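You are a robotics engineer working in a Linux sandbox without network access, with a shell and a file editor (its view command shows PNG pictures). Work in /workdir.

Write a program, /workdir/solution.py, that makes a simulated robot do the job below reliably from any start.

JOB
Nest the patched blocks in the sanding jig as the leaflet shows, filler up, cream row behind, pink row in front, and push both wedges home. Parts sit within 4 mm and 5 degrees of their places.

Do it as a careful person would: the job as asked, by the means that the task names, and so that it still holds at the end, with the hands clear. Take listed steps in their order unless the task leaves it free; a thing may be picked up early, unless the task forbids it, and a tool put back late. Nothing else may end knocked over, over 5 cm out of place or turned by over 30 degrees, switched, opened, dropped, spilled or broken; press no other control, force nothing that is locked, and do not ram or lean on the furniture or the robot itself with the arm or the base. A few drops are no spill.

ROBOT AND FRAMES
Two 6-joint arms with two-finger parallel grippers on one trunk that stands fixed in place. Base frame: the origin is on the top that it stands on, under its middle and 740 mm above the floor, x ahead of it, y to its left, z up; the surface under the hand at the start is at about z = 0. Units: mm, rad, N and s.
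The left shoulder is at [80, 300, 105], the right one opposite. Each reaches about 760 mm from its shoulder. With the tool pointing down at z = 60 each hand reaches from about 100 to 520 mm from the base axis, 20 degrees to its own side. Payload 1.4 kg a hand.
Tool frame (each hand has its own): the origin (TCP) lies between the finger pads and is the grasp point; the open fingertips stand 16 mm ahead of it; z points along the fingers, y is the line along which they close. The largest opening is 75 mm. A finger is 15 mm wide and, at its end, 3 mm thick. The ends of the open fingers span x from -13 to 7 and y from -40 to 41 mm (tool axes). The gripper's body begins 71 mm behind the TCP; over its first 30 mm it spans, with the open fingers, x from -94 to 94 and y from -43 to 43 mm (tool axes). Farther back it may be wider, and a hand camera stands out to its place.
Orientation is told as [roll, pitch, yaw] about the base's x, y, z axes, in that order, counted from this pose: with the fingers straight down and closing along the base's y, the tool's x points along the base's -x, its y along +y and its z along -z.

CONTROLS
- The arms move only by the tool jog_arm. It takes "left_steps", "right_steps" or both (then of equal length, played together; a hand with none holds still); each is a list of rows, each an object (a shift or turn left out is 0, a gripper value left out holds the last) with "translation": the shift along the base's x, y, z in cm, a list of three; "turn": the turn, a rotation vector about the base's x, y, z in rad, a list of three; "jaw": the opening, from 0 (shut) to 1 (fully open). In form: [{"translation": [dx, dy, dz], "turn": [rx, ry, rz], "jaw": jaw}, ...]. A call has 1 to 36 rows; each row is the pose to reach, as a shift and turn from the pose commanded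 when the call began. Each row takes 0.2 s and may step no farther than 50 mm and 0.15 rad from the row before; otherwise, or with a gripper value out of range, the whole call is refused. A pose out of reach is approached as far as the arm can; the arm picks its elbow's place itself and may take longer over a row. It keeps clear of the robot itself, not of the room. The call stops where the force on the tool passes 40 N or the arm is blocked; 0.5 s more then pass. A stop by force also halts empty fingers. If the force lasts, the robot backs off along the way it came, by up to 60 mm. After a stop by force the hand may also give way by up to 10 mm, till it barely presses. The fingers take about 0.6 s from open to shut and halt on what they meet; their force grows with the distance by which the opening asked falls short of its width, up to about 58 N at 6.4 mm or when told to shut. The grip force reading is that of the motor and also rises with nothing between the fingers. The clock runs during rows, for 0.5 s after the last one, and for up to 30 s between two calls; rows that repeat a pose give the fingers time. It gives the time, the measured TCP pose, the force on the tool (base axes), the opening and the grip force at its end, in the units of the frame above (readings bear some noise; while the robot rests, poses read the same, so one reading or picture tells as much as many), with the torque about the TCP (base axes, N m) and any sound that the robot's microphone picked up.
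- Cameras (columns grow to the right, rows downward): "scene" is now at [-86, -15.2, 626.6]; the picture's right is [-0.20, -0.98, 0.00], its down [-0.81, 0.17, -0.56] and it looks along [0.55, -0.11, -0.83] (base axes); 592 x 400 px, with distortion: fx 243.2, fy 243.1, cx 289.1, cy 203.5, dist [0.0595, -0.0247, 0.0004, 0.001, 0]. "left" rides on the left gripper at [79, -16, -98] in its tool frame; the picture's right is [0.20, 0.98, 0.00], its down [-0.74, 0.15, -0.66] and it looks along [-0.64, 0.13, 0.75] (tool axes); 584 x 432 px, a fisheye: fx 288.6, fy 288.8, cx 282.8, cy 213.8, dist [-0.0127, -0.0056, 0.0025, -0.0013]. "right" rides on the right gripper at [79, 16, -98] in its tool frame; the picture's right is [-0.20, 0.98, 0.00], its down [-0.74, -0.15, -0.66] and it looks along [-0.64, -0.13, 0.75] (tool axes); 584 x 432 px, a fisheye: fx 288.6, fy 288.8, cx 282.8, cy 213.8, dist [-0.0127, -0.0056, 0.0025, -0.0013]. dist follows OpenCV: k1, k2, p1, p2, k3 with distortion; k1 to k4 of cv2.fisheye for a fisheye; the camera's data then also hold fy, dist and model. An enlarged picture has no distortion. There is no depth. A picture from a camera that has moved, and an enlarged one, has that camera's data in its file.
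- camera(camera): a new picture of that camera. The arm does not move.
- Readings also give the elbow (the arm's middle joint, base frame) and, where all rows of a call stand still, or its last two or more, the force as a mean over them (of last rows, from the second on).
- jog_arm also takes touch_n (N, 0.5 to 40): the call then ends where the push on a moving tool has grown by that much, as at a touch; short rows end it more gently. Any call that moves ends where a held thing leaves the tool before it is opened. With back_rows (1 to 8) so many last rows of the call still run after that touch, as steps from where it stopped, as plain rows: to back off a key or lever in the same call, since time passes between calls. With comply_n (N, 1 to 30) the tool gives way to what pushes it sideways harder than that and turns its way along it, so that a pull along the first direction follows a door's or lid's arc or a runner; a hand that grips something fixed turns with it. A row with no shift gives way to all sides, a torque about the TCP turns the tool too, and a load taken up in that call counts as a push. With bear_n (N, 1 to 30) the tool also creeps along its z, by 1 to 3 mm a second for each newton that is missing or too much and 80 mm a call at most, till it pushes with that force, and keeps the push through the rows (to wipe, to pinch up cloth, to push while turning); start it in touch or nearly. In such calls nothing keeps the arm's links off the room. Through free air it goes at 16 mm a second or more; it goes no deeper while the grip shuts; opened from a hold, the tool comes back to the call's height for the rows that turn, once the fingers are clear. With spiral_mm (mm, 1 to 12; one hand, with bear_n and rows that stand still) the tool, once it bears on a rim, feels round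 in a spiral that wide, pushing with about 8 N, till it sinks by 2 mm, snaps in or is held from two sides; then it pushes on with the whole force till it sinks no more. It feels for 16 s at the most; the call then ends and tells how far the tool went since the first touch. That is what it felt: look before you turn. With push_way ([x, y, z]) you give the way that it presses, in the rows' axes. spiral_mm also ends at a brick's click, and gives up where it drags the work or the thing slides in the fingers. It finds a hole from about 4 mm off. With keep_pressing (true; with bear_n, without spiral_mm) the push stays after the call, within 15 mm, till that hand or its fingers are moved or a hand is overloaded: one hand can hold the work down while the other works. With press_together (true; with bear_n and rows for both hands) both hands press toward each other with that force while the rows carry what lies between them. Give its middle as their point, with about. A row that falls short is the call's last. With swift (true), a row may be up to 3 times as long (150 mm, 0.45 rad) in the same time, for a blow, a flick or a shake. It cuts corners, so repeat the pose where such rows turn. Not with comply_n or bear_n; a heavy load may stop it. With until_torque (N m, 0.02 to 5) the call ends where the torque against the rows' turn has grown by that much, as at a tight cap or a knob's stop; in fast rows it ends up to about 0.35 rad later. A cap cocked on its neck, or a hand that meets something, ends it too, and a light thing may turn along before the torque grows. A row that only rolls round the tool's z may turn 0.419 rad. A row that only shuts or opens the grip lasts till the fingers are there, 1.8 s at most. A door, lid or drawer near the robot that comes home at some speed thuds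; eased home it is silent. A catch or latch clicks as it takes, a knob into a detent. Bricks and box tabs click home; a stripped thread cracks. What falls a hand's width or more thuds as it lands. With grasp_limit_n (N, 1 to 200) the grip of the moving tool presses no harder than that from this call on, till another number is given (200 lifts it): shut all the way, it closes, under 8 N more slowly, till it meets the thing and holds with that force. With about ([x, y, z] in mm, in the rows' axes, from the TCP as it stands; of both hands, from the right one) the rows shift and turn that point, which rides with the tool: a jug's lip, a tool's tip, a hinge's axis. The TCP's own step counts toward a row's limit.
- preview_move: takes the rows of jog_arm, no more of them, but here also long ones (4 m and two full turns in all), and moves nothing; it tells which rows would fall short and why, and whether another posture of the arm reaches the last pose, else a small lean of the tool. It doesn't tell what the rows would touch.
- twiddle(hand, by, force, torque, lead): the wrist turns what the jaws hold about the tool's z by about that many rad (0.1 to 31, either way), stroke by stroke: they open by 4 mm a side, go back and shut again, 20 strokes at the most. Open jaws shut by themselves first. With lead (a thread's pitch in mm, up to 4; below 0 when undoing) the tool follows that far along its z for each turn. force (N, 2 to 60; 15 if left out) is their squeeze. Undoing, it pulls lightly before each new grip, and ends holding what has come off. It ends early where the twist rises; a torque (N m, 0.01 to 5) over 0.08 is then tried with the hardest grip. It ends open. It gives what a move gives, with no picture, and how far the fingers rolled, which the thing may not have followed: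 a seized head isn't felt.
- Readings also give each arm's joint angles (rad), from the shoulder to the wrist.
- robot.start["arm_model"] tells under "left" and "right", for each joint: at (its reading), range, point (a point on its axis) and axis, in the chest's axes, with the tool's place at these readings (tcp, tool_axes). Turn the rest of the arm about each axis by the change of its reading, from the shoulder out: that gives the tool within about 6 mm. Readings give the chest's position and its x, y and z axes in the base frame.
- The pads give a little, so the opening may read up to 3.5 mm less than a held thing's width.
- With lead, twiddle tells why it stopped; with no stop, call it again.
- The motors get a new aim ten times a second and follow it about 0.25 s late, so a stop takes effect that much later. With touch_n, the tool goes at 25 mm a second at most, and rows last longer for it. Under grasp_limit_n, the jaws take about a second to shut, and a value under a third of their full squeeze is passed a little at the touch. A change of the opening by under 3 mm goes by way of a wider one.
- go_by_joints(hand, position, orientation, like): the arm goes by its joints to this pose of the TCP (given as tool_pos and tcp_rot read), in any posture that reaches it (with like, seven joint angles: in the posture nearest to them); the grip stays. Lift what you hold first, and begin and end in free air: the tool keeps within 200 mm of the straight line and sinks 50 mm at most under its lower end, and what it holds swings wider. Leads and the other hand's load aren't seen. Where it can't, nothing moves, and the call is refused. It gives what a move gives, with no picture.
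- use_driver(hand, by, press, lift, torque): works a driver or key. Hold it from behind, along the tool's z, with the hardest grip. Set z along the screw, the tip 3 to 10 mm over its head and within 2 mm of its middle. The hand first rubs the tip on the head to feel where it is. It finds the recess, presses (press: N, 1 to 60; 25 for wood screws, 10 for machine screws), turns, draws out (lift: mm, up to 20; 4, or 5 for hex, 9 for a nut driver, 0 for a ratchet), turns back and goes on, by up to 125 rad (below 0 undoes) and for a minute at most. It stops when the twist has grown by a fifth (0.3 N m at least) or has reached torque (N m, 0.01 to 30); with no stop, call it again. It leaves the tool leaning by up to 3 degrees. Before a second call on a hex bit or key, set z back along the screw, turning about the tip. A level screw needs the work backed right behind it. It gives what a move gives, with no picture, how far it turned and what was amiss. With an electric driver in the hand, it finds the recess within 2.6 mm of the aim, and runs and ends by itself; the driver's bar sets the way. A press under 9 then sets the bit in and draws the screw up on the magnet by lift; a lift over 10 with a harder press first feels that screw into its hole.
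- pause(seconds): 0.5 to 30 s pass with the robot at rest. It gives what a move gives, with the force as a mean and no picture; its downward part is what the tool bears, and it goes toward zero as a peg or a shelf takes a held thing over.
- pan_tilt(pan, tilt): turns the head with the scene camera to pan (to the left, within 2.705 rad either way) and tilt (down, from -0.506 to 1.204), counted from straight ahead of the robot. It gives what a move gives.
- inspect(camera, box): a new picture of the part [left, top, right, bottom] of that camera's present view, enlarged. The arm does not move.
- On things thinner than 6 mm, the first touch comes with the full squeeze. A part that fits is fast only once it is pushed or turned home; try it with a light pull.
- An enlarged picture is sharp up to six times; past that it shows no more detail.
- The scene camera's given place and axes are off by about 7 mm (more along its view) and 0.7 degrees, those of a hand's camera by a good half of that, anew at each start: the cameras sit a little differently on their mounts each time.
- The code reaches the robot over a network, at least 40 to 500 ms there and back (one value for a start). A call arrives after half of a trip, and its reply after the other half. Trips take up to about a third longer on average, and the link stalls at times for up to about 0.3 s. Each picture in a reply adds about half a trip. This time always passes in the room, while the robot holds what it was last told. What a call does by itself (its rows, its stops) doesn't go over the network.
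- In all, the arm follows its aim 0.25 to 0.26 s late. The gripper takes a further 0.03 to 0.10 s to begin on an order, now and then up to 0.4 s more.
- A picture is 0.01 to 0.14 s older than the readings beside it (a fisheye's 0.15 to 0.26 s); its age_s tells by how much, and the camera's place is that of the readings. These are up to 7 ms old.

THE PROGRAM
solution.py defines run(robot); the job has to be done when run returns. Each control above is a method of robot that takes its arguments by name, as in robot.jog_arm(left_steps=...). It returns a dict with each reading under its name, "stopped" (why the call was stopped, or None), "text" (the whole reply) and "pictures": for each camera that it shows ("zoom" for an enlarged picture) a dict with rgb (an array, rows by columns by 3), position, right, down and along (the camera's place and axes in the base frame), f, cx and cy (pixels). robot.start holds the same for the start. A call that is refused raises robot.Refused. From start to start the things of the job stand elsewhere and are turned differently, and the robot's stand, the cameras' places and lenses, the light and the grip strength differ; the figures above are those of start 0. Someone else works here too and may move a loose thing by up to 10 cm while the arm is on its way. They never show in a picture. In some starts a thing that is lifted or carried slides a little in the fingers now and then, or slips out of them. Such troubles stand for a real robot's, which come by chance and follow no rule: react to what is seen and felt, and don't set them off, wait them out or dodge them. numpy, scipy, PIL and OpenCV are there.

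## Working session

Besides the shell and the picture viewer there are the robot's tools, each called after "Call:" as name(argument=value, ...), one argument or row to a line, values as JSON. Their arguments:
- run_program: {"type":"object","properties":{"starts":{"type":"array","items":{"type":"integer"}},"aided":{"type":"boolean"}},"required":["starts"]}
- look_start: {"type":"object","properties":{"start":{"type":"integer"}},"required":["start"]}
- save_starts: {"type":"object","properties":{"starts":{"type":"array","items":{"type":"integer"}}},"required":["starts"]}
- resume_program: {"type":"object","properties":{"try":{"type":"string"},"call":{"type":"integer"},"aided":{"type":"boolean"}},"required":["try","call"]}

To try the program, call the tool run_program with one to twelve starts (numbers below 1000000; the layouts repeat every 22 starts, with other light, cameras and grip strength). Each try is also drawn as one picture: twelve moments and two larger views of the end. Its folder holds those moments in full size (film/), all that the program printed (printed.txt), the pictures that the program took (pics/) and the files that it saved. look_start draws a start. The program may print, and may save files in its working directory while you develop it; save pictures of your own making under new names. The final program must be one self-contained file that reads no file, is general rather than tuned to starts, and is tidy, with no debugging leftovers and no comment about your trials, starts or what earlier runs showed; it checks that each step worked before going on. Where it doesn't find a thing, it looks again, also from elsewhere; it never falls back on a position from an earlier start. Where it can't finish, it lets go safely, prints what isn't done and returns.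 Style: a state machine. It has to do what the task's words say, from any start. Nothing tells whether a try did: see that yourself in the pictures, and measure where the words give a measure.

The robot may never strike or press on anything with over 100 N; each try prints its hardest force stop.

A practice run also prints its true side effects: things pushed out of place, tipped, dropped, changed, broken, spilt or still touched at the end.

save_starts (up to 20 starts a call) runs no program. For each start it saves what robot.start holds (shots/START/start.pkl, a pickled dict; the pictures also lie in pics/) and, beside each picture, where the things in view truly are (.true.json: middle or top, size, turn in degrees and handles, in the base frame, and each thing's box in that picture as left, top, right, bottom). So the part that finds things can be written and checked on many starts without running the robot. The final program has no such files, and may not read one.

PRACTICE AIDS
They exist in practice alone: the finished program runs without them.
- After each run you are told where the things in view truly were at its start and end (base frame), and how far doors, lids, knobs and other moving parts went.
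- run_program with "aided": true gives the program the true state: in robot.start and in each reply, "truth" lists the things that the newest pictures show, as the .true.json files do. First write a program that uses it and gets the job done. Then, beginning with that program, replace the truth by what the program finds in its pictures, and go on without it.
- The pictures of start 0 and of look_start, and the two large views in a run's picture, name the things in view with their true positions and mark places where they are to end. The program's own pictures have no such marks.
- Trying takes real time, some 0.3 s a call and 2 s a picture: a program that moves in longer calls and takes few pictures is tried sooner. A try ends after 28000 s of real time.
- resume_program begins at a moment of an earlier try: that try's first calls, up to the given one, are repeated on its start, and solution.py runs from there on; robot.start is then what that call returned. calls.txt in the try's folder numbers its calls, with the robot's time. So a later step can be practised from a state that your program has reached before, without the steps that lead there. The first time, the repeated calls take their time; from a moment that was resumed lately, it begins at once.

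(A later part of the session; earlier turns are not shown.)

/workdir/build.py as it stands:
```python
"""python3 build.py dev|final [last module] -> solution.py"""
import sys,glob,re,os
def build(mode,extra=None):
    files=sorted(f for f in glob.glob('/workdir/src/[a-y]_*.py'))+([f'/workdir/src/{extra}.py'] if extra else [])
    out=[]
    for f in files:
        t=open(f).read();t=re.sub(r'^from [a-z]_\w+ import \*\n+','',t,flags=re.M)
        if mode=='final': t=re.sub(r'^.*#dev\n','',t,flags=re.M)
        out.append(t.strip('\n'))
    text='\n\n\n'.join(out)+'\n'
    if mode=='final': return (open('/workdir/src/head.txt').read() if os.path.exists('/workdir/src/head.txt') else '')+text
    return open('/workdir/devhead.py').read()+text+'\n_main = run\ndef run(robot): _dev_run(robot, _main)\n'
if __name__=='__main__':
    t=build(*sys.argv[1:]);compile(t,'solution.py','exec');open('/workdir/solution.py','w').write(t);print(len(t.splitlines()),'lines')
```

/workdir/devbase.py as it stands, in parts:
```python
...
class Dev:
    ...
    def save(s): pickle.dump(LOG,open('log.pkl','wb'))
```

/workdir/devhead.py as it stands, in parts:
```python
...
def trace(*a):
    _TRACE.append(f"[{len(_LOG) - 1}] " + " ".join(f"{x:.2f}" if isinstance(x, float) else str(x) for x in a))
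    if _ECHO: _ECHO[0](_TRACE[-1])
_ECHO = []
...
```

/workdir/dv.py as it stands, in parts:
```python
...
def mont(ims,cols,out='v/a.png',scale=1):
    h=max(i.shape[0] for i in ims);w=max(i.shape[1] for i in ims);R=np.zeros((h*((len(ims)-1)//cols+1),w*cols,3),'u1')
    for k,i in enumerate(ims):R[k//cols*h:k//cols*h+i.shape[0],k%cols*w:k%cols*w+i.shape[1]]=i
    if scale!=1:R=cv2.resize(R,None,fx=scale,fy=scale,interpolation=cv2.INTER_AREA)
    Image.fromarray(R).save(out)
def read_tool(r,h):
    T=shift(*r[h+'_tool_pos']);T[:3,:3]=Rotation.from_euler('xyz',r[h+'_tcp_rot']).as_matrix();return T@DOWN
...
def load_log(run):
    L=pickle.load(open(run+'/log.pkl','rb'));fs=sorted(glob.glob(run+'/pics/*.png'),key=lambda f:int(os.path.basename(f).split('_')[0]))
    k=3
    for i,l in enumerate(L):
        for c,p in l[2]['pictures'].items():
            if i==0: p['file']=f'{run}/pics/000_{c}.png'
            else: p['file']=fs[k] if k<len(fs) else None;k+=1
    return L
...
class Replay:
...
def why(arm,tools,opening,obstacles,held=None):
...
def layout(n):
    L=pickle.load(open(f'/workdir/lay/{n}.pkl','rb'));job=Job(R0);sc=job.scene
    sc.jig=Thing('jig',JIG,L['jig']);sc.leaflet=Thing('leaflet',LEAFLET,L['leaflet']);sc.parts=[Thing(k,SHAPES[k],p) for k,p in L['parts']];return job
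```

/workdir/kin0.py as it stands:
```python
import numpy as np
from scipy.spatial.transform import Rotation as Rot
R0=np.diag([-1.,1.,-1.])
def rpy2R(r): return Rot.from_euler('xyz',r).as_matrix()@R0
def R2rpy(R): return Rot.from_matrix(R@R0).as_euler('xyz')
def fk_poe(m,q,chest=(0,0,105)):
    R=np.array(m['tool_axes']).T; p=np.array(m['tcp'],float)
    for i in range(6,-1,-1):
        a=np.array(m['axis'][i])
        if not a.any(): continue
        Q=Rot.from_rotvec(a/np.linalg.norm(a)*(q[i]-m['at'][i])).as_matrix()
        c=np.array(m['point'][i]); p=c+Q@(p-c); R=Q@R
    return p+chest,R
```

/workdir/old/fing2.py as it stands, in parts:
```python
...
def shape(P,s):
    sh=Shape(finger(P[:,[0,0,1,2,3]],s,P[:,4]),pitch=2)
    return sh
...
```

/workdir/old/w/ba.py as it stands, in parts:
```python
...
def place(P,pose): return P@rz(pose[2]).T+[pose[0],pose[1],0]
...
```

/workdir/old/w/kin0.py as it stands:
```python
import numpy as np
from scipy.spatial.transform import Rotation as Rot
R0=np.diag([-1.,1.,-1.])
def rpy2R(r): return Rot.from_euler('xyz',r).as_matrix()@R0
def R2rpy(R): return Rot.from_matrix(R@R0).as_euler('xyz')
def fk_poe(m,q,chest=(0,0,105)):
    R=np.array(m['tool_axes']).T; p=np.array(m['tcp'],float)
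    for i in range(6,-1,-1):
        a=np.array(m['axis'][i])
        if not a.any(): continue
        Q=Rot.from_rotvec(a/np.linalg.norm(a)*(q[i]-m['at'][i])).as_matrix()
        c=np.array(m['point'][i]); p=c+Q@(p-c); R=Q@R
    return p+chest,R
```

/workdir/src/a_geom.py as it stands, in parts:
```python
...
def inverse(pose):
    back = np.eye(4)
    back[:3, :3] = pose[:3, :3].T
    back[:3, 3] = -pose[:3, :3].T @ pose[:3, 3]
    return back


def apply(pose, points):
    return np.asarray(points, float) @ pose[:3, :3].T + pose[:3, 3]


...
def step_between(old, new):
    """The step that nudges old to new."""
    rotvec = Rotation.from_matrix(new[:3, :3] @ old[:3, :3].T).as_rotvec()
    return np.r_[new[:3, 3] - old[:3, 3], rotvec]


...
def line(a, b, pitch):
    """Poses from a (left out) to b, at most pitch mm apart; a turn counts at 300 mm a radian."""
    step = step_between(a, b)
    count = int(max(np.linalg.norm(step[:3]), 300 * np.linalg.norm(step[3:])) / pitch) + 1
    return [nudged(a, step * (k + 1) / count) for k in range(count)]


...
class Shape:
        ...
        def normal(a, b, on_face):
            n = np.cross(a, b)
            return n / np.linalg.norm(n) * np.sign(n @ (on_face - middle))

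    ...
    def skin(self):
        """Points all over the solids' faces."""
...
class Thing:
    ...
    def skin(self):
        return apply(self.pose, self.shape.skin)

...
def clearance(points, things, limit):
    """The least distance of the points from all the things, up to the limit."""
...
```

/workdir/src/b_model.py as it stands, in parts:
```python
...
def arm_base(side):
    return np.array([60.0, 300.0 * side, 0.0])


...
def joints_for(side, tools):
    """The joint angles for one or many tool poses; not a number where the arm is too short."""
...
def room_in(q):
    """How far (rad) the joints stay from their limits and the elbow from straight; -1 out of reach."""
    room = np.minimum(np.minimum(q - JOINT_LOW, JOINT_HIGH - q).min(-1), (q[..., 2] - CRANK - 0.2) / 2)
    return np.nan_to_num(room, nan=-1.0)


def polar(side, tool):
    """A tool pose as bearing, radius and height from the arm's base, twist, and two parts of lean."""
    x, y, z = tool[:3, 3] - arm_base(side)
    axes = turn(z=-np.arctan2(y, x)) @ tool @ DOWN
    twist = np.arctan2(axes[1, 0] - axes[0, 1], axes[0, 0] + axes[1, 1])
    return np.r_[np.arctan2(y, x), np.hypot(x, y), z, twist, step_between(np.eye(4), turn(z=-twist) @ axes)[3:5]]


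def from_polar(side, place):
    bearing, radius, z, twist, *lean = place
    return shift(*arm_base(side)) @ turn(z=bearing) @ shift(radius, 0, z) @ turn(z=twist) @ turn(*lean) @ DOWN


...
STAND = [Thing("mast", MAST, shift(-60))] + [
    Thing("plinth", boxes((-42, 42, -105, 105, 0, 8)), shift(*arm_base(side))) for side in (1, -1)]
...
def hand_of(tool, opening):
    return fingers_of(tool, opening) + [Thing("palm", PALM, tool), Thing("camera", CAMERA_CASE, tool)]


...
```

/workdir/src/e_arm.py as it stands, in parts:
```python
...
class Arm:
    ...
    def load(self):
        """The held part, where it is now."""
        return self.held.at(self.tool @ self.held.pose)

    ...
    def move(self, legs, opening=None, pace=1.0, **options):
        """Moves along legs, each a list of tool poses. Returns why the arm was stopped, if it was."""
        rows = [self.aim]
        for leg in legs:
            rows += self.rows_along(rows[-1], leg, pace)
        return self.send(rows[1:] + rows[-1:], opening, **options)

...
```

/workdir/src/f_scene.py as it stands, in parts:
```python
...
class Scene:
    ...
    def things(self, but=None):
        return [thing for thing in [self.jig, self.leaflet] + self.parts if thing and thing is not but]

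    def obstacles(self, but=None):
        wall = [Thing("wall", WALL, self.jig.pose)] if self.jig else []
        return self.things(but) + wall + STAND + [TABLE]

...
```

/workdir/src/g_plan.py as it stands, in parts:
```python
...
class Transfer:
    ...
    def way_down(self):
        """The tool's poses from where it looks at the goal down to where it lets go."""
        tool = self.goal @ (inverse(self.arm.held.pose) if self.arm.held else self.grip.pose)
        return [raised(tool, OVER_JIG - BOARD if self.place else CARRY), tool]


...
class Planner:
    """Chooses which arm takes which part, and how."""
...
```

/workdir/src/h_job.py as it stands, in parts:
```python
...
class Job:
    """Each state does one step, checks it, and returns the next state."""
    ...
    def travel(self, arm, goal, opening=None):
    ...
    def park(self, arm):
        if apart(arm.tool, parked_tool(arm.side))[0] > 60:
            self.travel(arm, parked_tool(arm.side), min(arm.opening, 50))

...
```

```bash
cd /workdir && cat > t_top.py <<'E'
from dv import *
def top(sc,k=0.42):
    im=np.full((int(1900*k),int(1200*k),3),235,'u1');im=np.full((int(1100*k),int(1900*k),3),235,'u1')
    P=lambda p:np.rint(np.stack([(950-p[...,1])*k,(900-p[...,0])*k],-1)).astype(np.int32)
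    for s in(1,-1):
        for r in(505,600,700,776): cv2.circle(im,tuple(P(arm_base(s)).tolist()),int(r*k),(190,190,190),1)
        cv2.circle(im,tuple(P(arm_base(s)).tolist()),int(45*k),(0,0,0),2)
    for t in sc.things()+STAND:
        c={'cream':(200,180,0),'pink':(240,90,150),'bar':(120,70,20),'wedge':(220,0,0)}.get(t.kind,(90,90,90))
        for s in t.shape.solids: cv2.polylines(im,[cv2.convexHull(P(apply(t.pose,s.reshape(-1,3))))],True,c,1)
    return im
if __name__=='__main__':
    ims=[]
    for n in sys.argv[1:]:
        sc=layout(n).scene;im=top(sc);cv2.putText(im,n,(10,25),0,0.8,(0,0,0),2);ims.append(im)
        print(n,[(p.kind[0],round(min(np.linalg.norm(p.pose[:2,3]-arm_base(s)[:2]) for s in(1,-1)))) for p in sc.parts])
    mont(ims,2)
E
python3 t_top.py 15 16 19 7
```

```text
15 [('c', 431), ('c', 224), ('c', 301), ('c', 596), ('c', 206), ('p', 298), ('p', 579), ('p', 221), ('p', 583), ('p', 324), ('p', 725), ('b', 178), ('b', 246), ('w', 704), ('w', 332), ('c', 674)]
16 [('c', 487), ('c', 220), ('c', 706), ('c', 315), ('c', 630), ('c', 270), ('p', 307), ('p', 618), ('p', 197), ('p', 545), ('p', 320), ('p', 775), ('b', 276), ('b', 205), ('w', 681), ('w', 364)]
19 [('c', 276), ('c', 410), ('c', 187), ('c', 525), ('c', 302), ('c', 718), ('p', 469), ('p', 213), ('p', 284), ('p', 627), ('p', 203), ('b', 226), ('b', 295), ('w', 369), ('w', 674), ('p', 606)]
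7 [('c', 272), ('c', 387), ('c', 293), ('c', 321), ('c', 429), ('c', 534), ('p', 287), ('p', 215), ('p', 412), ('p', 367), ('p', 443), ('p', 401), ('b', 229), ('b', 141), ('w', 485), ('w', 559)]
```

View /workdir/v/a.png

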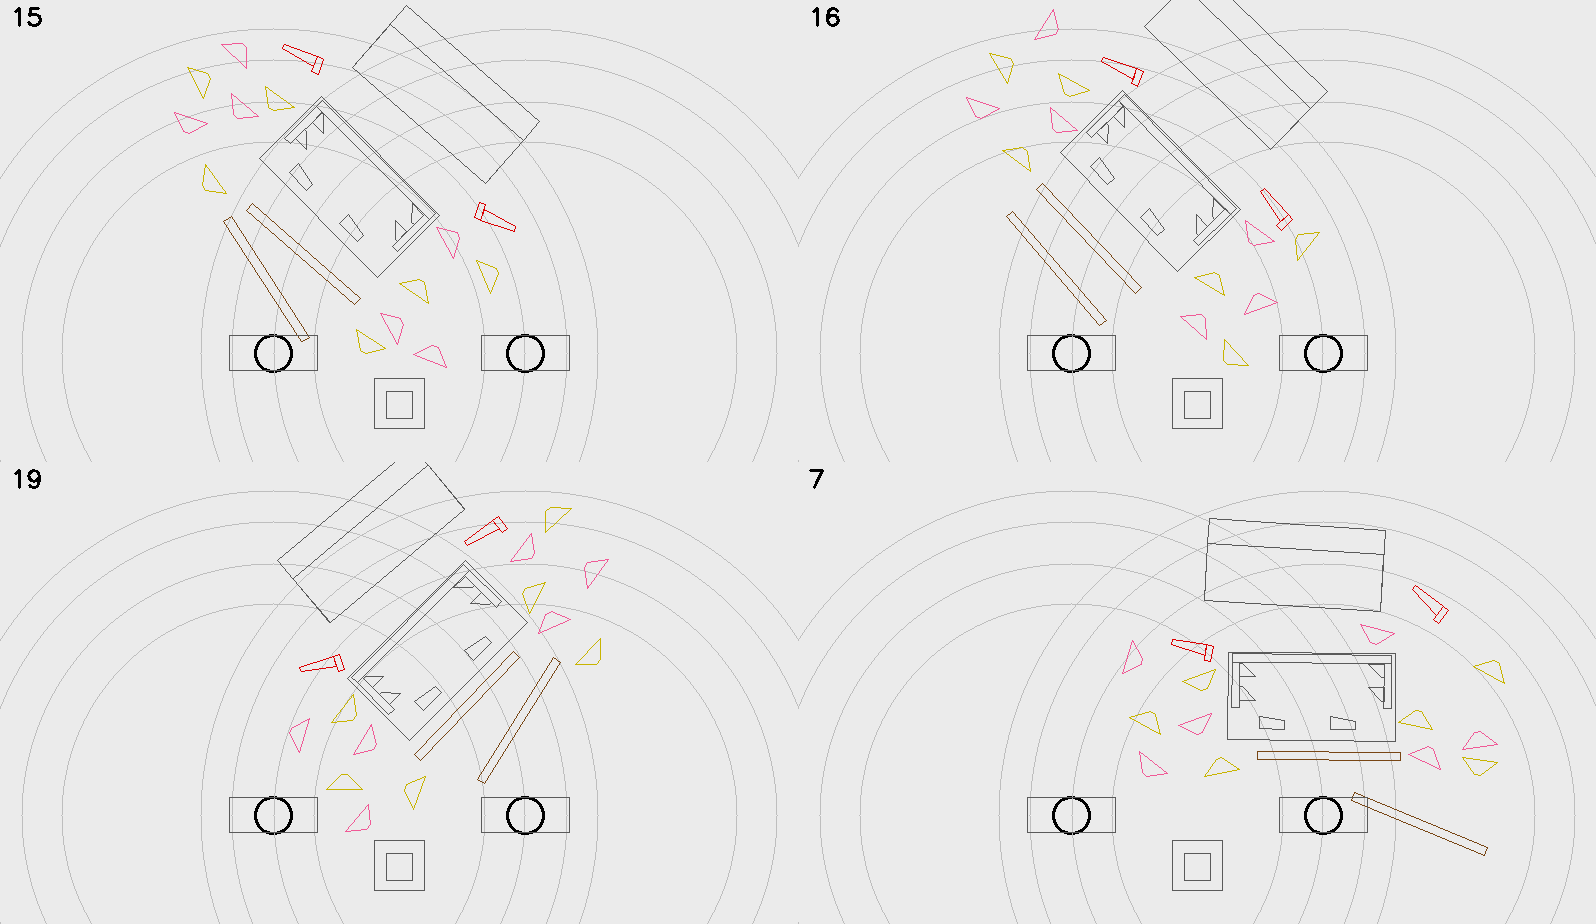

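```bash
cd /workdir && cat > t_short.py <<'E'
from dv import *
for run,ks in (('runs/013_start15',(81,82)),('runs/013_start10',(257,258,259,261,262))):
    L=load_log(run)
    for k in ks:
        r=L[k][2];print(run,k,L[k][0],len(L[k][1].get('left_steps',[])));
        if 'text' in r: print('  ',[l for l in r['text'].split('\n') if not l.startswith(('left_','right_','t:','chest','head'))][:4], r.get('left_joint angles'), polar(1,read_tool(r,'left')) if 'left_tool_pos' in r else '')
E
python3 t_short.py; grep "^\[7[89]\]\|^\[8[0-2]\]" runs/013_start15/trace.txt | grep -v track | cut -c1-220; grep "^\[25[3-9]\]\|^\[26[0-2]\]" runs/013_start10/trace.txt | grep -v track | cut -c1-220; for s in 0 2 4 5 7 10 15; do grep held runs/013_start$s/trace.txt | sed 's/[][]/ /g' | awk -v s=$s '{m=0; for(i=5;i<=10;i++){a=$i<0?-$i:$i; if(a>m)m=a}; if(m>2.5||$3<0.7) print s, $0}'; done
```

```text
runs/013_start15 81 jog_arm 3
   ["left joints allow a turn about the tool's z of: [0.698, 0.0]"] [1.525, 0.009, 0.0, 2.096, 1.065, 1.6, -0.579] [ -1.39 222.23  57.4   -0.71   0.01   0.04]
runs/013_start15 82 jog_arm 6
   ["left hand out of reach, approached as far as the arm can: row 1 (row 1: the arm would meet the robot's body; short by 3.0 mm and 0.0 rad)", "left joints allow a turn about the tool's z of: [0.698, 0.0]"] [1.525, 0.009, 0.0, 2.096, 1.065, 1.6, -0.579] [ -1.39 222.13  57.4   -0.71   0.01   0.04]
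runs/013_start10 257 camera 0
   ['taken'] None 
runs/013_start10 258 jog_arm 6
   ["left joints allow a turn about the tool's z of: [1.571, -0.698]", "stopped in row 6 (left hand): the force on the tool changed by as much as was asked; the commanded pose now lies on the row's line, as far along as the tool got"] [-0.276, -0.382, 0.0, 2.449, 1.134, 1.552, 1.323] [ -0.04 147.92  47.9    1.64   0.05   0.03]
runs/013_start10 259 jog_arm 15
   ["left joints allow a turn about the tool's z of: [3.665, -0.524]"] [-0.199, -0.091, 0.0, 2.251, 1.15, 1.532, 1.368] [ -0.06 190.29  47.9    1.63   0.16   0.07]
runs/013_start10 261 jog_arm 7
   ["left joints allow a turn about the tool's z of: [3.665, -0.524]"] [-0.195, -0.122, 0.0, 2.122, 1.196, 1.541, 1.393] [ -0.02 220.46  81.3    1.62   0.05   0.04]
runs/013_start10 262 jog_arm 23
   ["left joints allow a turn about the tool's z of: [2.269, -2.094]"] [-2.356, 0.075, 0.0, 1.759, 1.15, 1.459, 0.049] [  2.28 286.69 119.4    0.11  -0.12  -0.15]
[78] locate left 0.98 410.89 [-0.48 -1.52 -0.24  0.   -0.09 -0.28] exp [1.   1.   0.68] left [0.36 0.69 0.21 0.2  0.09 0.05]
[78] STATE choose
[78] PLAN cream block 2 from the left approach left [-316.89 -297.69  101.69] [-315. -280. -150.] 51.80 [ -1.47 221.57  31.    -0.68  -0.    -0.  ] [ -1.41 212.78  31.     1.16  -0.     0.  ]
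[78] STATE approach
[79] send left 18 51.80 {} None [ 0.61  1.44  0.68  0.09 -0.17 -0.34] [ 1.4 -0.7 -0.2] 52.00
[80] locate left 0.98 700.39 [ 0.76  0.96 -1.32  0.02 -0.13  0.1 ] exp [1.06 1.3  0.91] left [0.29 0.24 0.28 0.08 0.09 0.05]
[80] STATE grasp
[81] send left 3 51.80 {} None [ 0.71  0.76  1.25 -0.09 -0.18 -0.13] [0.2 0.2 0.3] 52.00
[82] send left 6 None {'touch_n': 12.0} None [ 0.95  1.   23.96  0.01 -0.24 -0.14] [ 1.4 -1.1  0.6] 52.00
[82] TROUBLE the left arm fell short
[82] STATE recover
[253] locate right 0.93 300.46 [ 0.69 -0.95 -0.34  0.04  0.01 -0.17] exp [0.92 0.92 0.61] left [0.27 0.39 0.29 0.1  0.06 0.11]
[253] STATE choose
[253] PLAN pink block 3 from the left drag left [-270.35  391.02  150.59] [  0.05 136.1   47.     1.57  -0.    -0.  ] [  0.03 206.04  47.     1.59  -0.    -0.  ]
[253] STATE drag
[254] send right 36 49.10 {} None [ 1.5   0.96 -1.6   0.26 -0.33  0.31] [-0.5 -0.8  0.8] 49.10
[255] send right 1 49.10 {} None [ 1.4   1.06 -1.5   0.26 -0.33  0.31] [-0.97 -1.26  0.07] 49.10
[256] send left 21 0 {} None [-2.35  0.74 -0.6   0.08  0.21  0.16] [1.  0.4 0.2] 0.00
[257] locate left 0.97 114.05 [-0.5  -0.21  0.49  0.01 -0.01  0.05] exp [1.1  1.21 0.91] left [0.85 0.79 0.67 0.32 0.31 0.19]
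[258] send left 6 None {'touch_n': 12.0} stopped in row 6 (left hand): the force on the tool changed by as much as was asked; the commanded pose now lies on the row's line, as far along as the tool got [-1.33 -0.32  5.28
[259] send left 15 None {} None [-28.82  -8.07   6.15  -2.41   6.21  -1.5 ] [-5.8  1.7 13.6] 0.00
[259] TROUBLE the left arm fell short
[259] STATE recover
[260] send left 3 6.00 {} None [ 1.2  -0.4   0.4  -0.17 -0.12  0.01] [-5.7   0.99 14.25] 5.50
[261] send left 7 None {} None [28.77  7.25 -7.    2.14 -6.26  1.27] [ 0.6  0.  -0.8] 6.00
[261] STATE survey
[262] send left 23 6.00 {} None [29.64  7.67 -9.21  6.03 -2.87  0.88] [ 1.2 -0.9  0.2] 6.00
[262] TROUBLE the left arm fell short
[262] STATE recover
0  269  held 0.66 8  -0.07  1.23 -1.01  0.01 -0.85  0.82 
2  364  held 0.94 1   1.7  -0.43  2.6   0.15 -0.13  0.07 
2  384  held 1.00 1  -0.11  0.83  2.99  0.21 -1.59  0.53 
4  246  held 0.80 1  -3.72  1.54  0.94  0.23 -0.6   0.03 
10  73  held 0.95 3   3.76  0.84  4.87 -0.02  1.61  0.28 
```

```bash
cd /workdir && cat > t_canput.py <<'E'
from dv import *
import h_job
devhead._ECHO.clear()
orig=Planner.can_put
def cp(self,move):
    ok=orig(self,move)
    if not ok and move.arm.held and move.place:
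        print(len(devhead._LOG)-1,move.place.name,why(move.arm,line(*move.way_down(),15),move.release,self.obstacles(move.arm,move.part)),step_between(inverse(move.grip.pose),move.arm.held.pose)*U,flush=True)
    return ok
Planner.can_put=cp
try: Job(Replay(sys.argv[1],int(sys.argv[2]))).run()
except End: pass
E
(python3 t_canput.py runs/013_start7 325 > /tmp/a7.txt 2>&1 &  python3 t_canput.py runs/013_start2 270 > /tmp/a2.txt 2>&1; wait); grep -v "^seat\|^carry" /tmp/a7.txt /tmp/a2.txt | cut -c1-400
```

```text
/tmp/a7.txt:81 cream block 2 from the left ['room 0.35', 'finger-bar -0.4', 'finger-jig 5.4', 'finger-cream 6.6', 'self 20.0'] [-0.93 -0.21 -2.79  0.3   0.67  0.33]
/tmp/a7.txt:197 cream block 4 from the left ['room 0.34', 'finger-bar -0.2', 'finger-jig 5.9', 'finger-cream 7.2', 'self 20.0'] [ 0.69  0.12 -2.54 -0.08  0.83  0.  ]
/tmp/a7.txt:273 pink block 6 from the left ['room 0.51', 'finger-jig 8.7', 'finger-bar 0.1', 'finger-cream 7.6', 'self 20.0'] [-0.93 -0.42 -2.58  1.3   1.14  0.16]
/tmp/a7.txt:319 pink block 5 from the left ['room 0.36', 'finger-pink 3.7', 'finger-bar 0.2', 'finger-cream 7.6', 'finger-cream 7.6', 'finger-cream 7.9', 'self 20.0'] [ 1.56 -0.39 -1.76  0.81  1.61  0.2 ]
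/tmp/a2.txt:130 cream block 5 from the left ['room 0.20', 'finger-jig 5.5', 'finger-bar -0.4', 'finger-cream 5.3', 'self 20.0'] [-1.65 -0.07 -2.69 -0.01 -0.82  0.23]
/tmp/a2.txt:162 cream block 4 from the left ['room 0.26', 'finger-jig 6.4', 'finger-cream 6.9', 'finger-bar 0.3', 'self 20.0'] [-0.48 -0.07 -2.08  0.12  0.31  0.17]
/tmp/a2.txt:263 pink block 1 from the left ['room 0.32', 'finger-jig 8.4', 'finger-jig 11.9', 'finger-bar -0.4', 'finger-cream 7.7', 'finger-cream 6.2', 'self 20.0'] [ 0.63 -0.12 -2.85  0.25  0.23 -0.  ]
```

```bash
cd /workdir && cat > t_lag.py <<'E'
import re,glob,numpy as np
np.set_printoptions(precision=2,suppress=True,linewidth=200)
G=[];S=[]
for f in glob.glob('runs/013_start*/trace.txt'):
    st=None;seq=[]
    for l in open(f):
        m=re.match(r'\[\d+\] STATE (\w+)',l)
        if m:
            if st=='grasp' and len(seq)>=4:G.append(prev+seq[:4])
            if st=='seat' and len(seq)==2:S.append(prev+seq)
            if seq: prev=seq[-1:]
            st=m.group(1);seq=[]
        m=re.match(r'\[\d+\] send .*? (None|stopped.*?) \[([^\]]*)\] \[',l)
        if m: seq.append(np.array(m.group(2).split(),float))
G=np.array(G);S=np.array(S)
for n,A in(('grasp',G),('seat',S)):
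    print(n,len(A))
    for k in range(A.shape[1]): print(k,'mean',A[:,k].mean(0),'sd',A[:,k].std(0), 'sd of change',(A[:,k]-A[:,k-1]).std(0)[:3],(A[:,k]-A[:,k-1]).mean(0)[:3])
E
python3 t_lag.py
```

```text
grasp 100
0 mean [-0.68 -0.15 -0.12  0.04  0.04  0.06] sd [0.96 1.02 1.2  0.39 0.42 0.32] sd of change [0.89 1.13 1.38] [-0.64 -0.04  1.58]
1 mean [-0.77 -0.07  0.17  0.05  0.04  0.08] sd [0.88 0.93 1.28 0.39 0.38 0.29] sd of change [0.72 0.73 1.45] [-0.09  0.08  0.29]
2 mean [-0.79 -0.08  0.19  0.04  0.03  0.08] sd [0.85 0.82 1.02 0.39 0.37 0.26] sd of change [0.52 0.48 0.97] [-0.02 -0.01  0.02]
3 mean [-0.47 -0.11 -0.07  0.04  0.01  0.04] sd [0.82 0.71 0.81 0.31 0.33 0.18] sd of change [0.6  0.63 0.8 ] [ 0.32 -0.03 -0.27]
4 mean [-0.04 -0.11 -1.71  0.05  0.01  0.04] sd [0.86 0.64 0.99 0.33 0.35 0.19] sd of change [0.7  0.77 1.16] [ 0.43 -0.   -1.63]
seat 118
0 mean [-0.6  -0.11 -1.02 -0.02  0.14  0.01] sd [0.9  1.01 1.38 0.32 0.36 0.27] sd of change [1.54 1.46 4.66] [ 1.57  0.05 -4.8 ]
1 mean [-0.8   0.04 -0.74  0.03  0.22  0.01] sd [0.97 1.04 1.21 0.36 0.42 0.27] sd of change [0.72 0.82 1.47] [-0.21  0.15  0.28]
2 mean [-2.17 -0.16  3.78  0.01  0.16  0.06] sd [1.45 1.37 4.15 0.37 0.51 0.2 ] sd of change [1.4  1.5  4.17] [-1.36 -0.2   4.52]
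```

```bash
cd /workdir && ls start0 start0/pics shots/0 shots/0/pics; python3 -c "
import json
T=json.load(open('shots/0/pics/000_scene.true.json')); print(T if not isinstance(T,list) else [t for t in T if 'wedge' in t['name'] or 'block' not in t['name']])"; cat data0.py | head -40; python3 - <<'E'
import pickle
for s in (2,4):
    L=pickle.load(open(f'/workdir/runs/013_start{s}/log.pkl','rb'))
    for k,l in enumerate(L):
        if l[1].get('touch_n')==22 or 'sound' in l[2].get('text','').lower() or 'hear' in l[2].get('text','').lower(): print(s,k,[x for x in l[2]['text'].split('\n') if not x.startswith(('left_','right_','t:','chest','head','left joints','right joints'))],[k for k in l[2] if not k.startswith(('left','right'))])
E
```

```text
shots/0:
pics
start.pkl

shots/0/pics:
000_left.json
000_left.png
000_left.true.json
000_right.json
000_right.png
000_right.true.json
000_scene.json
000_scene.png
000_scene.true.json

start0:
pics

start0/pics:
000_left.json
000_left.png
000_right.json
000_right.png
000_scene.json
000_scene.png
{'time_s': 0.0, 'things': [{'name': 'patched cream block', 'centre': [240.0, 245.0, 16.0], 'size': [84.0, 36.0, 31.0], 'yaw': -109.0, 'tilt': 0, 'foot_top_z': [0.0, 31.0], 'box': [148, 240, 183, 260]}, {'name': 'patched cream block', 'centre': [339.0, 340.0, 16.0], 'size': [84.0, 36.0, 31.0], 'yaw': -102.0, 'tilt': 0, 'foot_top_z': [0.0, 31.0], 'box': [115, 215, 152, 232]}, {'name': 'patched cream block', 'centre': [341.0, -294.0, 16.0], 'size': [84.0, 36.0, 31.0], 'yaw': -65.0, 'tilt': 0, 'foot_top_z': [0.0, 31.0], 'box': [341, 181, 362, 201]}, {'name': 'patched cream block', 'centre': [508.0, 249.0, 16.0], 'size': [84.0, 36.0, 31.0], 'yaw': 137.0, 'tilt': 0, 'foot_top_z': [0.0, 31.0], 'box': [157, 161, 180, 184]}, {'name': 'patched cream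 block', 'centre': [560.0, -449.0, 16.0], 'size': [84.0, 36.0, 31.0], 'yaw': -130.0, 'tilt': 0, 'foot_top_z': [0.0, 31.0], 'box': [355, 133, 379, 146]}, {'name': 'patched pink block', 'centre': [249.0, -268.0, 16.0], 'size': [84.0, 36.0, 31.0], 'yaw': 74.0, 'tilt': 0, 'foot_top_z': [0.0, 31.0], 'box': [334, 206, 364, 223]}, {'name': 'patched pink block', 'centre': [200.0, 355.0, 16.0], 'size': [84.0, 36.0, 31.0], 'yaw': 73.0, 'tilt': 0, 'foot_top_z': [0.0, 31.0], 'box': [109, 261, 144, 280]}, {'name': 'patched pink block', 'centre': [414.0, -470.0, 16.0], 'size': [84.0, 36.0, 31.0], 'yaw': -29.0, 'tilt': 0, 'foot_top_z': [0.0, 31.0], 'box': [383, 157, 394, 177]}, {'name': 'patched pink block', 'centre': [412.0, 231.0, 16.0], 'size': [84.0, 36.0, 31.0], 'yaw': 97.0, 'tilt': 0, 'foot_top_z': [0.0, 31.0], 'box': [161, 186, 192, 205]}, {'name': 'patched pink block', 'centre': [443.0, -357.0, 16.0], 'size': [84.0, 36.0, 31.0], 'yaw': 63.0, 'tilt': 0, 'foot_top_z': [0.0, 31.0], 'box': [343, 154, 370, 171]}, {'name': 'patched pink block', 'centre': [427.0, 361.0, 16.0], 'size': [84.0, 36.0, 31.0], 'yaw': -65.0, 'tilt': 0, 'foot_top_z': [0.0, 31.0], 'box': [117, 192, 151, 214]}, {'name': 'clamp bar', 'centre': [119.0, 9.0, 10.0], 'size': [342.0, 20.0, 20.0], 'yaw': -95.0, 'tilt': 0, 'foot_top_z': [0.0, 20.0], 'box': [193, 265, 330, 288]}, {'name': 'clamp bar', 'centre': [239.0, -13.0, 10.0], 'size': [342.0, 20.0, 20.0], 'yaw': -87.0, 'tilt': 0, 'foot_top_z': [0.0, 20.0], 'box': [202, 216, 323, 252]}, {'name': 'red wedge', 'centre': [570.0, 103.0, 12.0], 'size': [100.0, 38.0, 24.0], 'yaw': -96.0, 'tilt': 0, 'foot_top_z': [0.0, 24.0], 'box': [203, 149, 234, 161]}, {'name': 'red wedge', 'centre': [530.0, -320.0, 12.0], 'size': [100.0, 38.0, 24.0], 'yaw': -70.0, 'tilt': 0, 'foot_top_z':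 [0.0, 24.0], 'box': [323, 138, 352, 154]}, {'name': 'leaflet', 'centre': [713.0, -109.0, 133.0], 'size': [420.0, 193.0, 265.0], 'yaw': -92.0, 'tilt': 0, 'foot_top_z': [0.0, 265.0], 'box': [197, 39, 330, 148]}]}
from vis0 import *
import glob,pickle
from kin import *
from kin0 import rpy2R
def run_pics(run):
    L=pickle.load(open(run+'/log.pkl','rb'));fs=sorted(glob.glob(run+'/pics/*.png'))[3:];out=[];k=0;last=L[0][3];prev=None
    for name,tag,kw,r,cmd,dt in L[1:]:
        if 'left_tool_pos' in r: prev,last=last,r
        if name in('camera','inspect'):
            out.append(dict(tag=tag,name=name,f=fs[k],r=last,prev=prev,cmd=cmd,truth=r.get('truth')));k+=1
    assert k==len(fs)
    return out
2 396 [] ['stopped', 'text', 't', 'chest position', 'chest axes', 'head pan, tilt', 'truth', 'pictures']
2 449 [] ['stopped', 'text', 't', 'chest position', 'chest axes', 'head pan, tilt', 'truth', 'pictures']
4 478 [] ['stopped', 'text', 't', 'chest position', 'chest axes', 'head pan, tilt', 'truth', 'pictures']
4 515 [] ['stopped', 'text', 't', 'chest position', 'chest axes', 'head pan, tilt', 'truth', 'pictures']
```

View /workdir/start0/pics/000_scene.png

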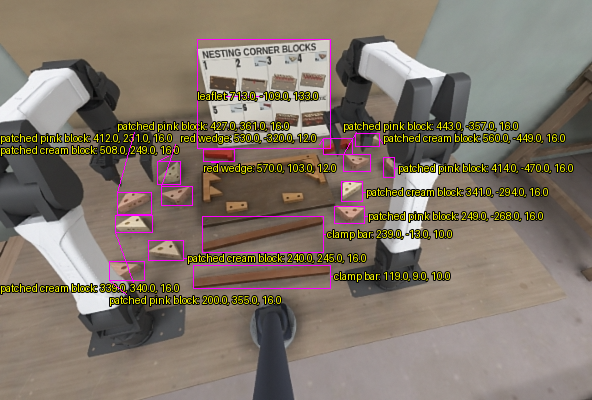

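```bash
cd /workdir && ls v pics runs/001* runs/001*/pics runs/002*/pics 2>/dev/null | head -120 | tr '\n' ' '
```

```text
pics:  runs/002_start0/pics: 000_left.json 000_left.png 000_right.json 000_right.png 000_scene.json 000_scene.png 001_zoom.json 001_zoom.png 002_zoom.json 002_zoom.png 003_zoom.json 003_zoom.png 004_zoom.json 004_zoom.png 005_zoom.json 005_zoom.png 006_zoom.json 006_zoom.png 007_zoom.json 007_zoom.png 008_zoom.json 008_zoom.png  v: a.png b.png 
```

```bash
cd /workdir && ls runs | head -8; python3 - <<'E'
from dv import *
ims=[np.array(Image.open(f).convert('RGB')) for f in sorted(glob.glob('runs/002_start0/pics/00[1-8]_zoom.png'))]
print([i.shape for i in ims]);mont(ims,3,scale=0.7)
E
```

```text
002_start0
003_start15
004_start0
005_start0
006_start0
007_start0
007_start1
007_start6
[(399, 592, 3), (399, 592, 3), (399, 592, 3), (399, 592, 3), (399, 592, 3), (399, 592, 3), (584, 584, 3), (584, 584, 3)]
```

View /workdir/v/a.png

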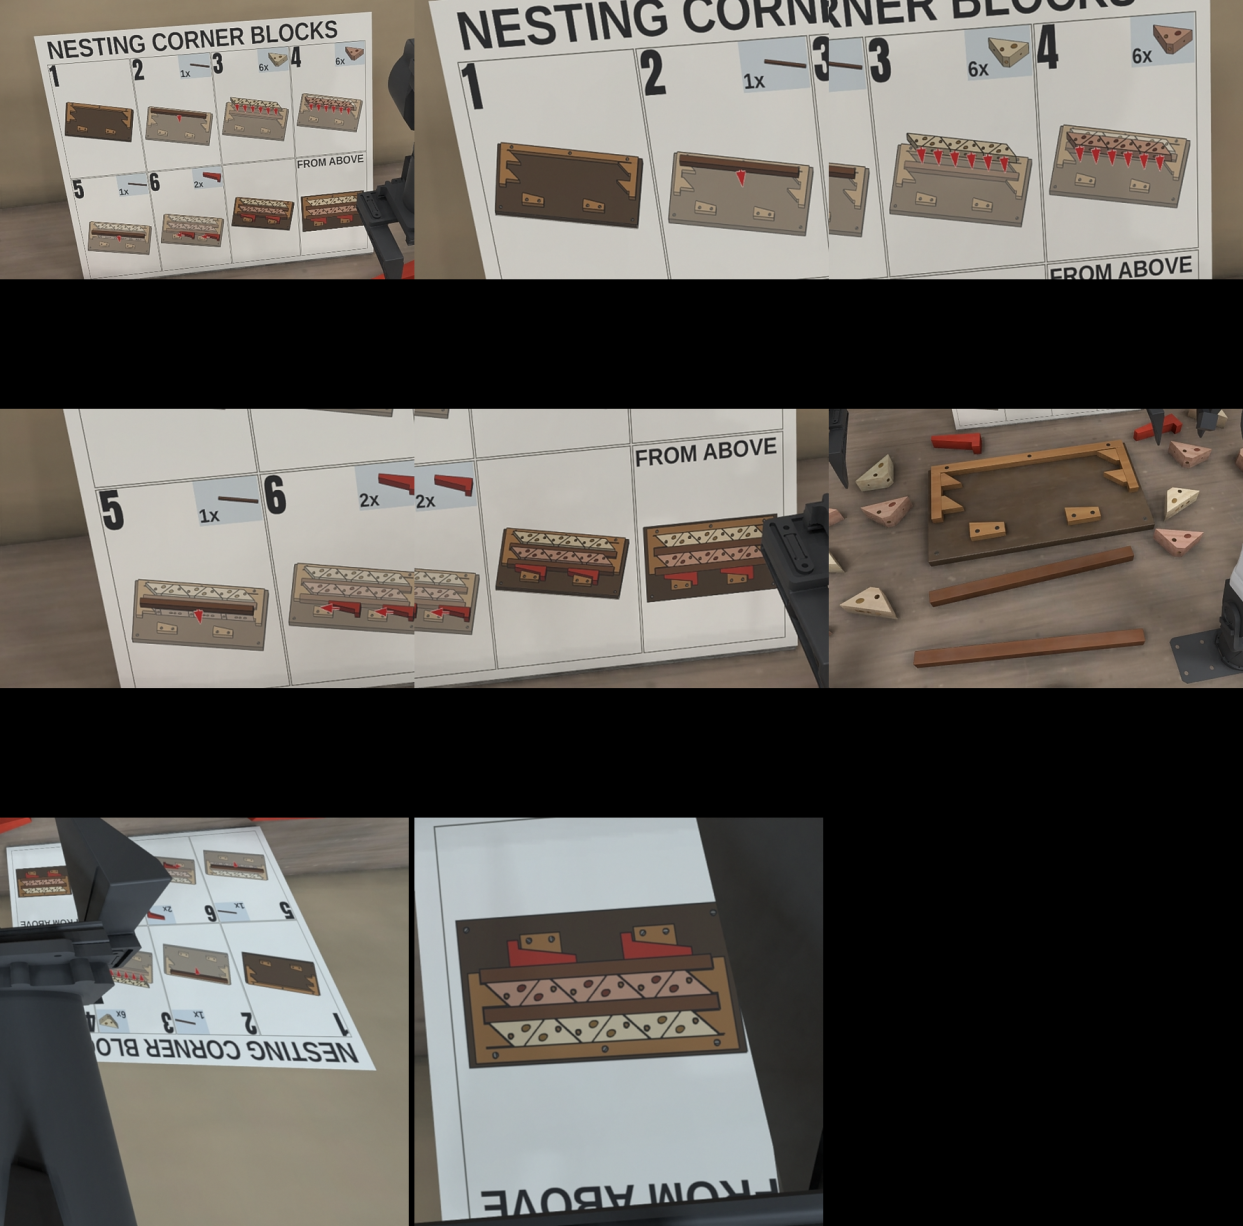

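```bash
cd /workdir && python3 - <<'E'
from dv import *
im=np.array(Image.open('runs/002_start0/pics/008_zoom.png').convert('RGB'))
Image.fromarray(cv2.resize(im[100:380,40:500],None,fx=3,fy=3,interpolation=cv2.INTER_CUBIC)).save('v/a.png')
E
```

```text
(no output)
```

View /workdir/v/a.png

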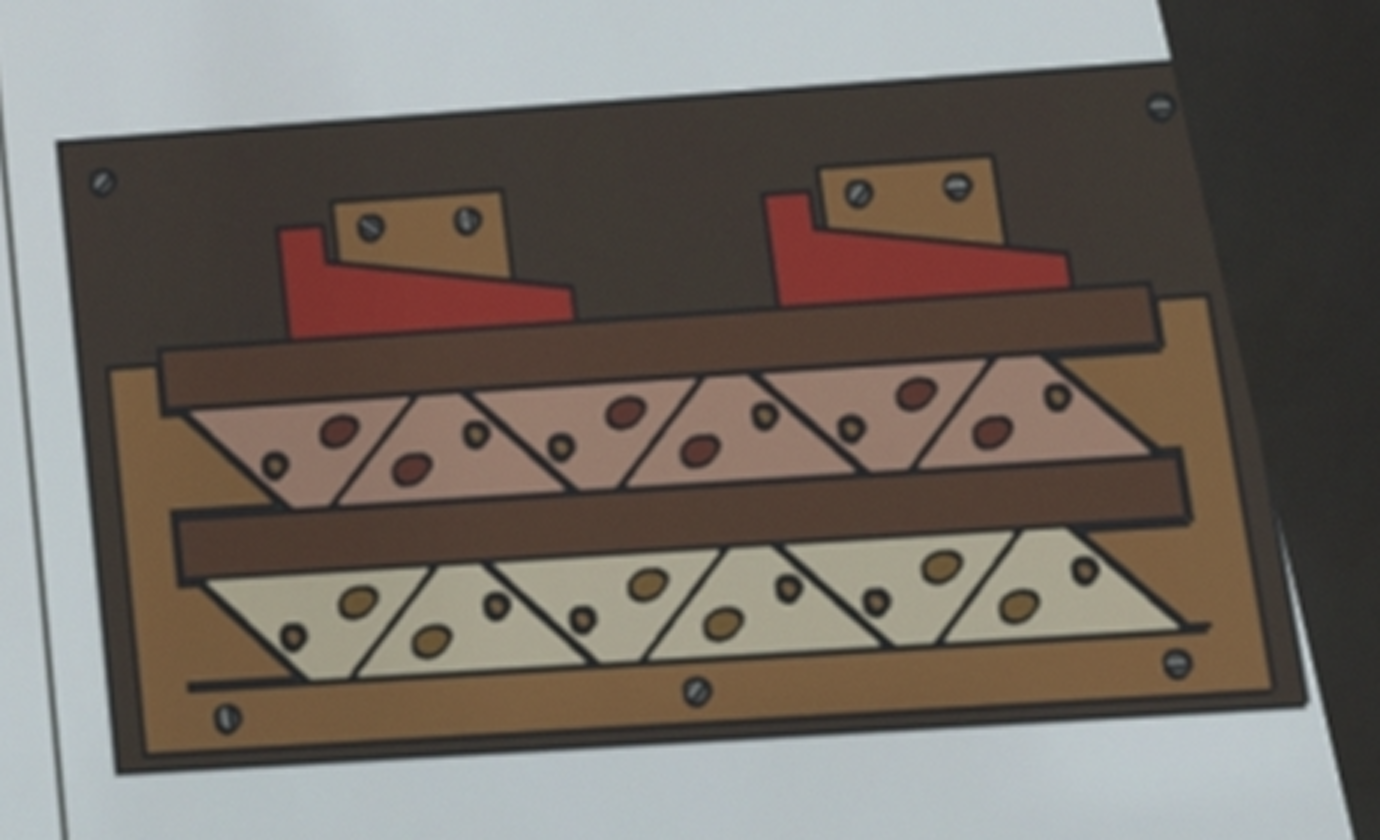

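```bash
cd /workdir && for s in 2 4; do grep "PUSHED\|touch_n': 22" runs/013_start$s/trace.txt | cut -c1-200; grep "track wedge \[-13" runs/013_start$s/trace.txt | sed -n '1,2p;$p' | cut -c1-150;  grep FINAL runs/013_start$s/trace.txt; done; grep "TROUBLE" runs/013_start4/trace.txt | cut -c1-100 | uniq -c -f1; grep "^\[\(39\|4[01]\)\]" runs/013_start2/trace.txt | cut -c1-200
```

```text
[396] send left 6 None {'touch_n': 22.0} None [-12.03   1.1   -0.68  -0.44   2.49   0.79] [-6.2 -0.1 -0.7] 0.00
[396] PUSHED 2.17 [-6.2 -0.1 -0.7]
[449] send left 11 None {'touch_n': 22.0} None [  1.73 -11.11  -0.95  -2.91  -0.76   1.09] [ 0.  -5.2 -0.2] 0.00
[449] PUSHED 3.10 [ 0.  -5.2 -0.2]
[451] track wedge [-131.09   95.83  -90.32] [-0.09  0.33 -0.32] 0.99 122.79
[451] track wedge [-131.1    95.84  -90.32] [-0.01  0.01  0.  ] 0.99 122.79
[551] track wedge [-131.06   95.79  -90.35] [-0. -0. -0.] 0.98 266.52
[551] FINAL [None, (0.3, -0.0, 0.1), (-0.2, 0.6, -0.6), (-1.5, -2.1, -0.5), (0.2, -3.4, 0.2), (-0.7, 0.5, -0.5), (-0.0, -0.4, -0.5), (-1.7, -1.7, -0.5), (-0.9, -0.9, -0.3), (0.2, -0.7, -0.4), (-0.3, -0.3, -0.5), (-0.2, -1.4, -0.1), (-0.9, -0.4, -0.6), (-0.7, 1.0, -0.4), (-0.1, 0.3, -0.3), None]
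[478] send right 6 None {'touch_n': 22.0} None [-12.4   -2.37  -0.13   0.44   2.06  -1.  ] [-5.5  0.5  0.4] 0.30
[478] PUSHED 1.72 [-5.5  0.5  0.4]
[515] send right 11 None {'touch_n': 22.0} None [  0.86 -10.66  -1.34  -3.04  -1.13   0.45] [-1.3 -5.  -0.9] 0.40
[515] PUSHED 3.54 [-1.3 -5.  -0.9]
[513] track wedge [-139.99   22.5   -90.63] [0.03 0.2  0.07] 0.99 130.62
[513] track wedge [-139.99   22.5   -90.64] [-0.    0.   -0.01] 0.99 130.62
[608] track wedge [-130.87   97.66  -90.16] [-0.   -0.01 -0.  ] 1.00 361.07
[608] FINAL [None, (0.4, -1.6, 0.1), (0.2, -2.8, 0.1), (0.2, -0.7, -0.1), (0.2, -0.0, 0.1), (0.1, -0.1, -0.2), (0.2, -2.9, -0.1), (-0.0, -0.8, -0.1), (0.4, -1.4, -0.2), (0.4, 0.8, 0.0), (0.2, 1.9, -0.4), (0.5, 0.9, -0.0), (-0.1, 0.5, -0.1), (0.2, -0.2, -0.1), (0.1, 2.2, -0.2), None]
      1 [70] TROUBLE the cream block has slid too far in the fingers
      2 [110] TROUBLE the cream block 2 from the left doesn't go in
      1 [181] TROUBLE the cream block has slid too far in the fingers
      1 [337] TROUBLE the left arm has no free way
      1 [402] TROUBLE the pink block has slid too far in the fingers
      8 [517] TROUBLE the middle bar is blocked by a part that lies astray
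[39] send left 3 0 {'grasp_limit_n': 40.0} None [-0.39  0.23  0.31 -0.05  0.12  0.01] [-0.58  0.87  0.22] 19.40
[40] send left 9 None {} None [ 0.73 -1.09 -1.7  -0.21 -0.01  0.05] [ 0.1 -0.6 -1.3] 19.40
[41] held 0.97 1 [-0.13 -0.36  0.87 -0.06 -0.2  -0.1 ]
[41] STATE carry
[41] TROUBLE the left arm has no free way
[41] STATE recover
```

```bash
cd /workdir && mkdir -p old && cp -r src old/src_013 && cat > src/z_probe.py <<'E'
from h_job import *
def run(robot):
    import pickle
    job=Job(robot);rig=job.rig
    for arm in rig.arms: job.park(arm)
    arm=rig.arms[0];job.travel(arm,from_polar(1,[-0.3,300,110,0,0,0]),50)
    rng=np.random.default_rng(1);out=[]
    while len(out)<700:
        if len(out)<450: p=[rng.uniform(-1.9,-0.9),rng.uniform(140,420),rng.uniform(10,120),rng.uniform(-2.1,2.1),rng.normal()*0.15,rng.normal()*0.25]
        else: p=[rng.uniform(-0.8,1),rng.uniform(70,190),rng.uniform(10,80),rng.uniform(-2.1,2.1),rng.normal()*0.25,rng.normal()*0.3]
        t=from_polar(1,p)
        if room_in(joints_for(1,t))<0.03: continue
        P=np.vstack([h.skin() for h in hand_of(t,50)])
        if len(out)<450 and not 0<clearance(P,STAND[:1],200)<130: continue
        s=step_between(arm.aim,t)
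        try: r=robot.preview_move(left_steps=[dict(translation=(s[:3]/10).tolist(),turn=s[3:].tolist())])
        except robot.Refused as e: r=dict(text='REF '+str(e))
        out.append((t,r['text']))
    pickle.dump(out,open('probe.pkl','wb'))
    print(out[0][1][:300])
E
python3 build.py dev z_probe
```

```text
1957 lines
```

Call:
run_program(
  starts=[15],
  aided=true,
)

```text
start 15: the program ran to its end; ended at 339 s after 704 calls; force stops 0; side effects: none; picture: runs/014_start15/film.png
truly, at the start (base frame, mm): patched cream block middle [474.0, 445.0, 16.0], turned 36.0 degrees; patched cream block middle [89.0, 70.0, 16.0], turned 57.0 degrees; patched cream block middle [229.0, -51.0, 16.0], turned -124.0 degrees; patched cream block middle [666.0, 289.0, 16.0], turned 54.0 degrees; patched cream block middle [260.0, -223.0, 16.0], turned -156.0 degrees; patched pink block middle [138.0, 3.0, 16.0], turned -151.0 degrees; patched pink block middle [613.0, 496.0, 16.0], turned 73.0 degrees; patched pink block middle [70.0, -86.0, 16.0], turned -112.0 degrees; patched pink block middle [648.0, 373.0, 16.0], turned 50.0 degrees; patched pink block middle [343.0, -131.0, 16.0], turned -152.0 degrees; patched pink block middle [790.0, 376.0, 16.0], turned -133.0 degrees; clamp bar middle [247.0, 310.0, 10.0], turned 33.0 degrees; clamp bar middle [306.0, 222.0, 10.0], turned -131.0 degrees; red wedge middle [771.0, 228.0, 12.0], turned -111.0 degrees; red wedge middle [396.0, -238.0, 12.0], turned 72.0 degrees; leaflet middle [671.0, -108.0, 133.0], turned -131.0 degrees
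truly, at the end (base frame, mm): patched cream block middle [474.0, 445.0, 16.0], turned 36.0 degrees; patched cream block middle [89.0, 70.0, 16.0], turned 57.0 degrees; patched cream block middle [722.0, 464.0, 16.0], turned -152.0 degrees; patched cream block middle [229.0, -51.0, 16.0], turned -124.0 degrees; patched cream block middle [666.0, 289.0, 16.0], turned 54.0 degrees; patched cream block middle [260.0, -223.0, 16.0], turned -156.0 degrees; patched pink block middle [138.0, 3.0, 16.0], turned -151.0 degrees; patched pink block middle [613.0, 496.0, 16.0], turned 73.0 degrees; patched pink block middle [70.0, -86.0, 16.0], turned -112.0 degrees; patched pink block middle [648.0, 373.0, 16.0], turned 50.0 degrees; patched pink block middle [343.0, -131.0, 16.0], turned -152.0 degrees; patched pink block middle [790.0, 376.0, 16.0], turned -133.0 degrees; clamp bar middle [247.0, 310.0, 10.0], turned 33.0 degrees; clamp bar middle [306.0, 222.0, 10.0], turned -131.0 degrees; red wedge middle [771.0, 228.0, 12.0], turned -111.0 degrees; red wedge middle [396.0, -238.0, 12.0], turned 72.0 degrees
every row is in reach
calls 705 real 481 cpu 5
```

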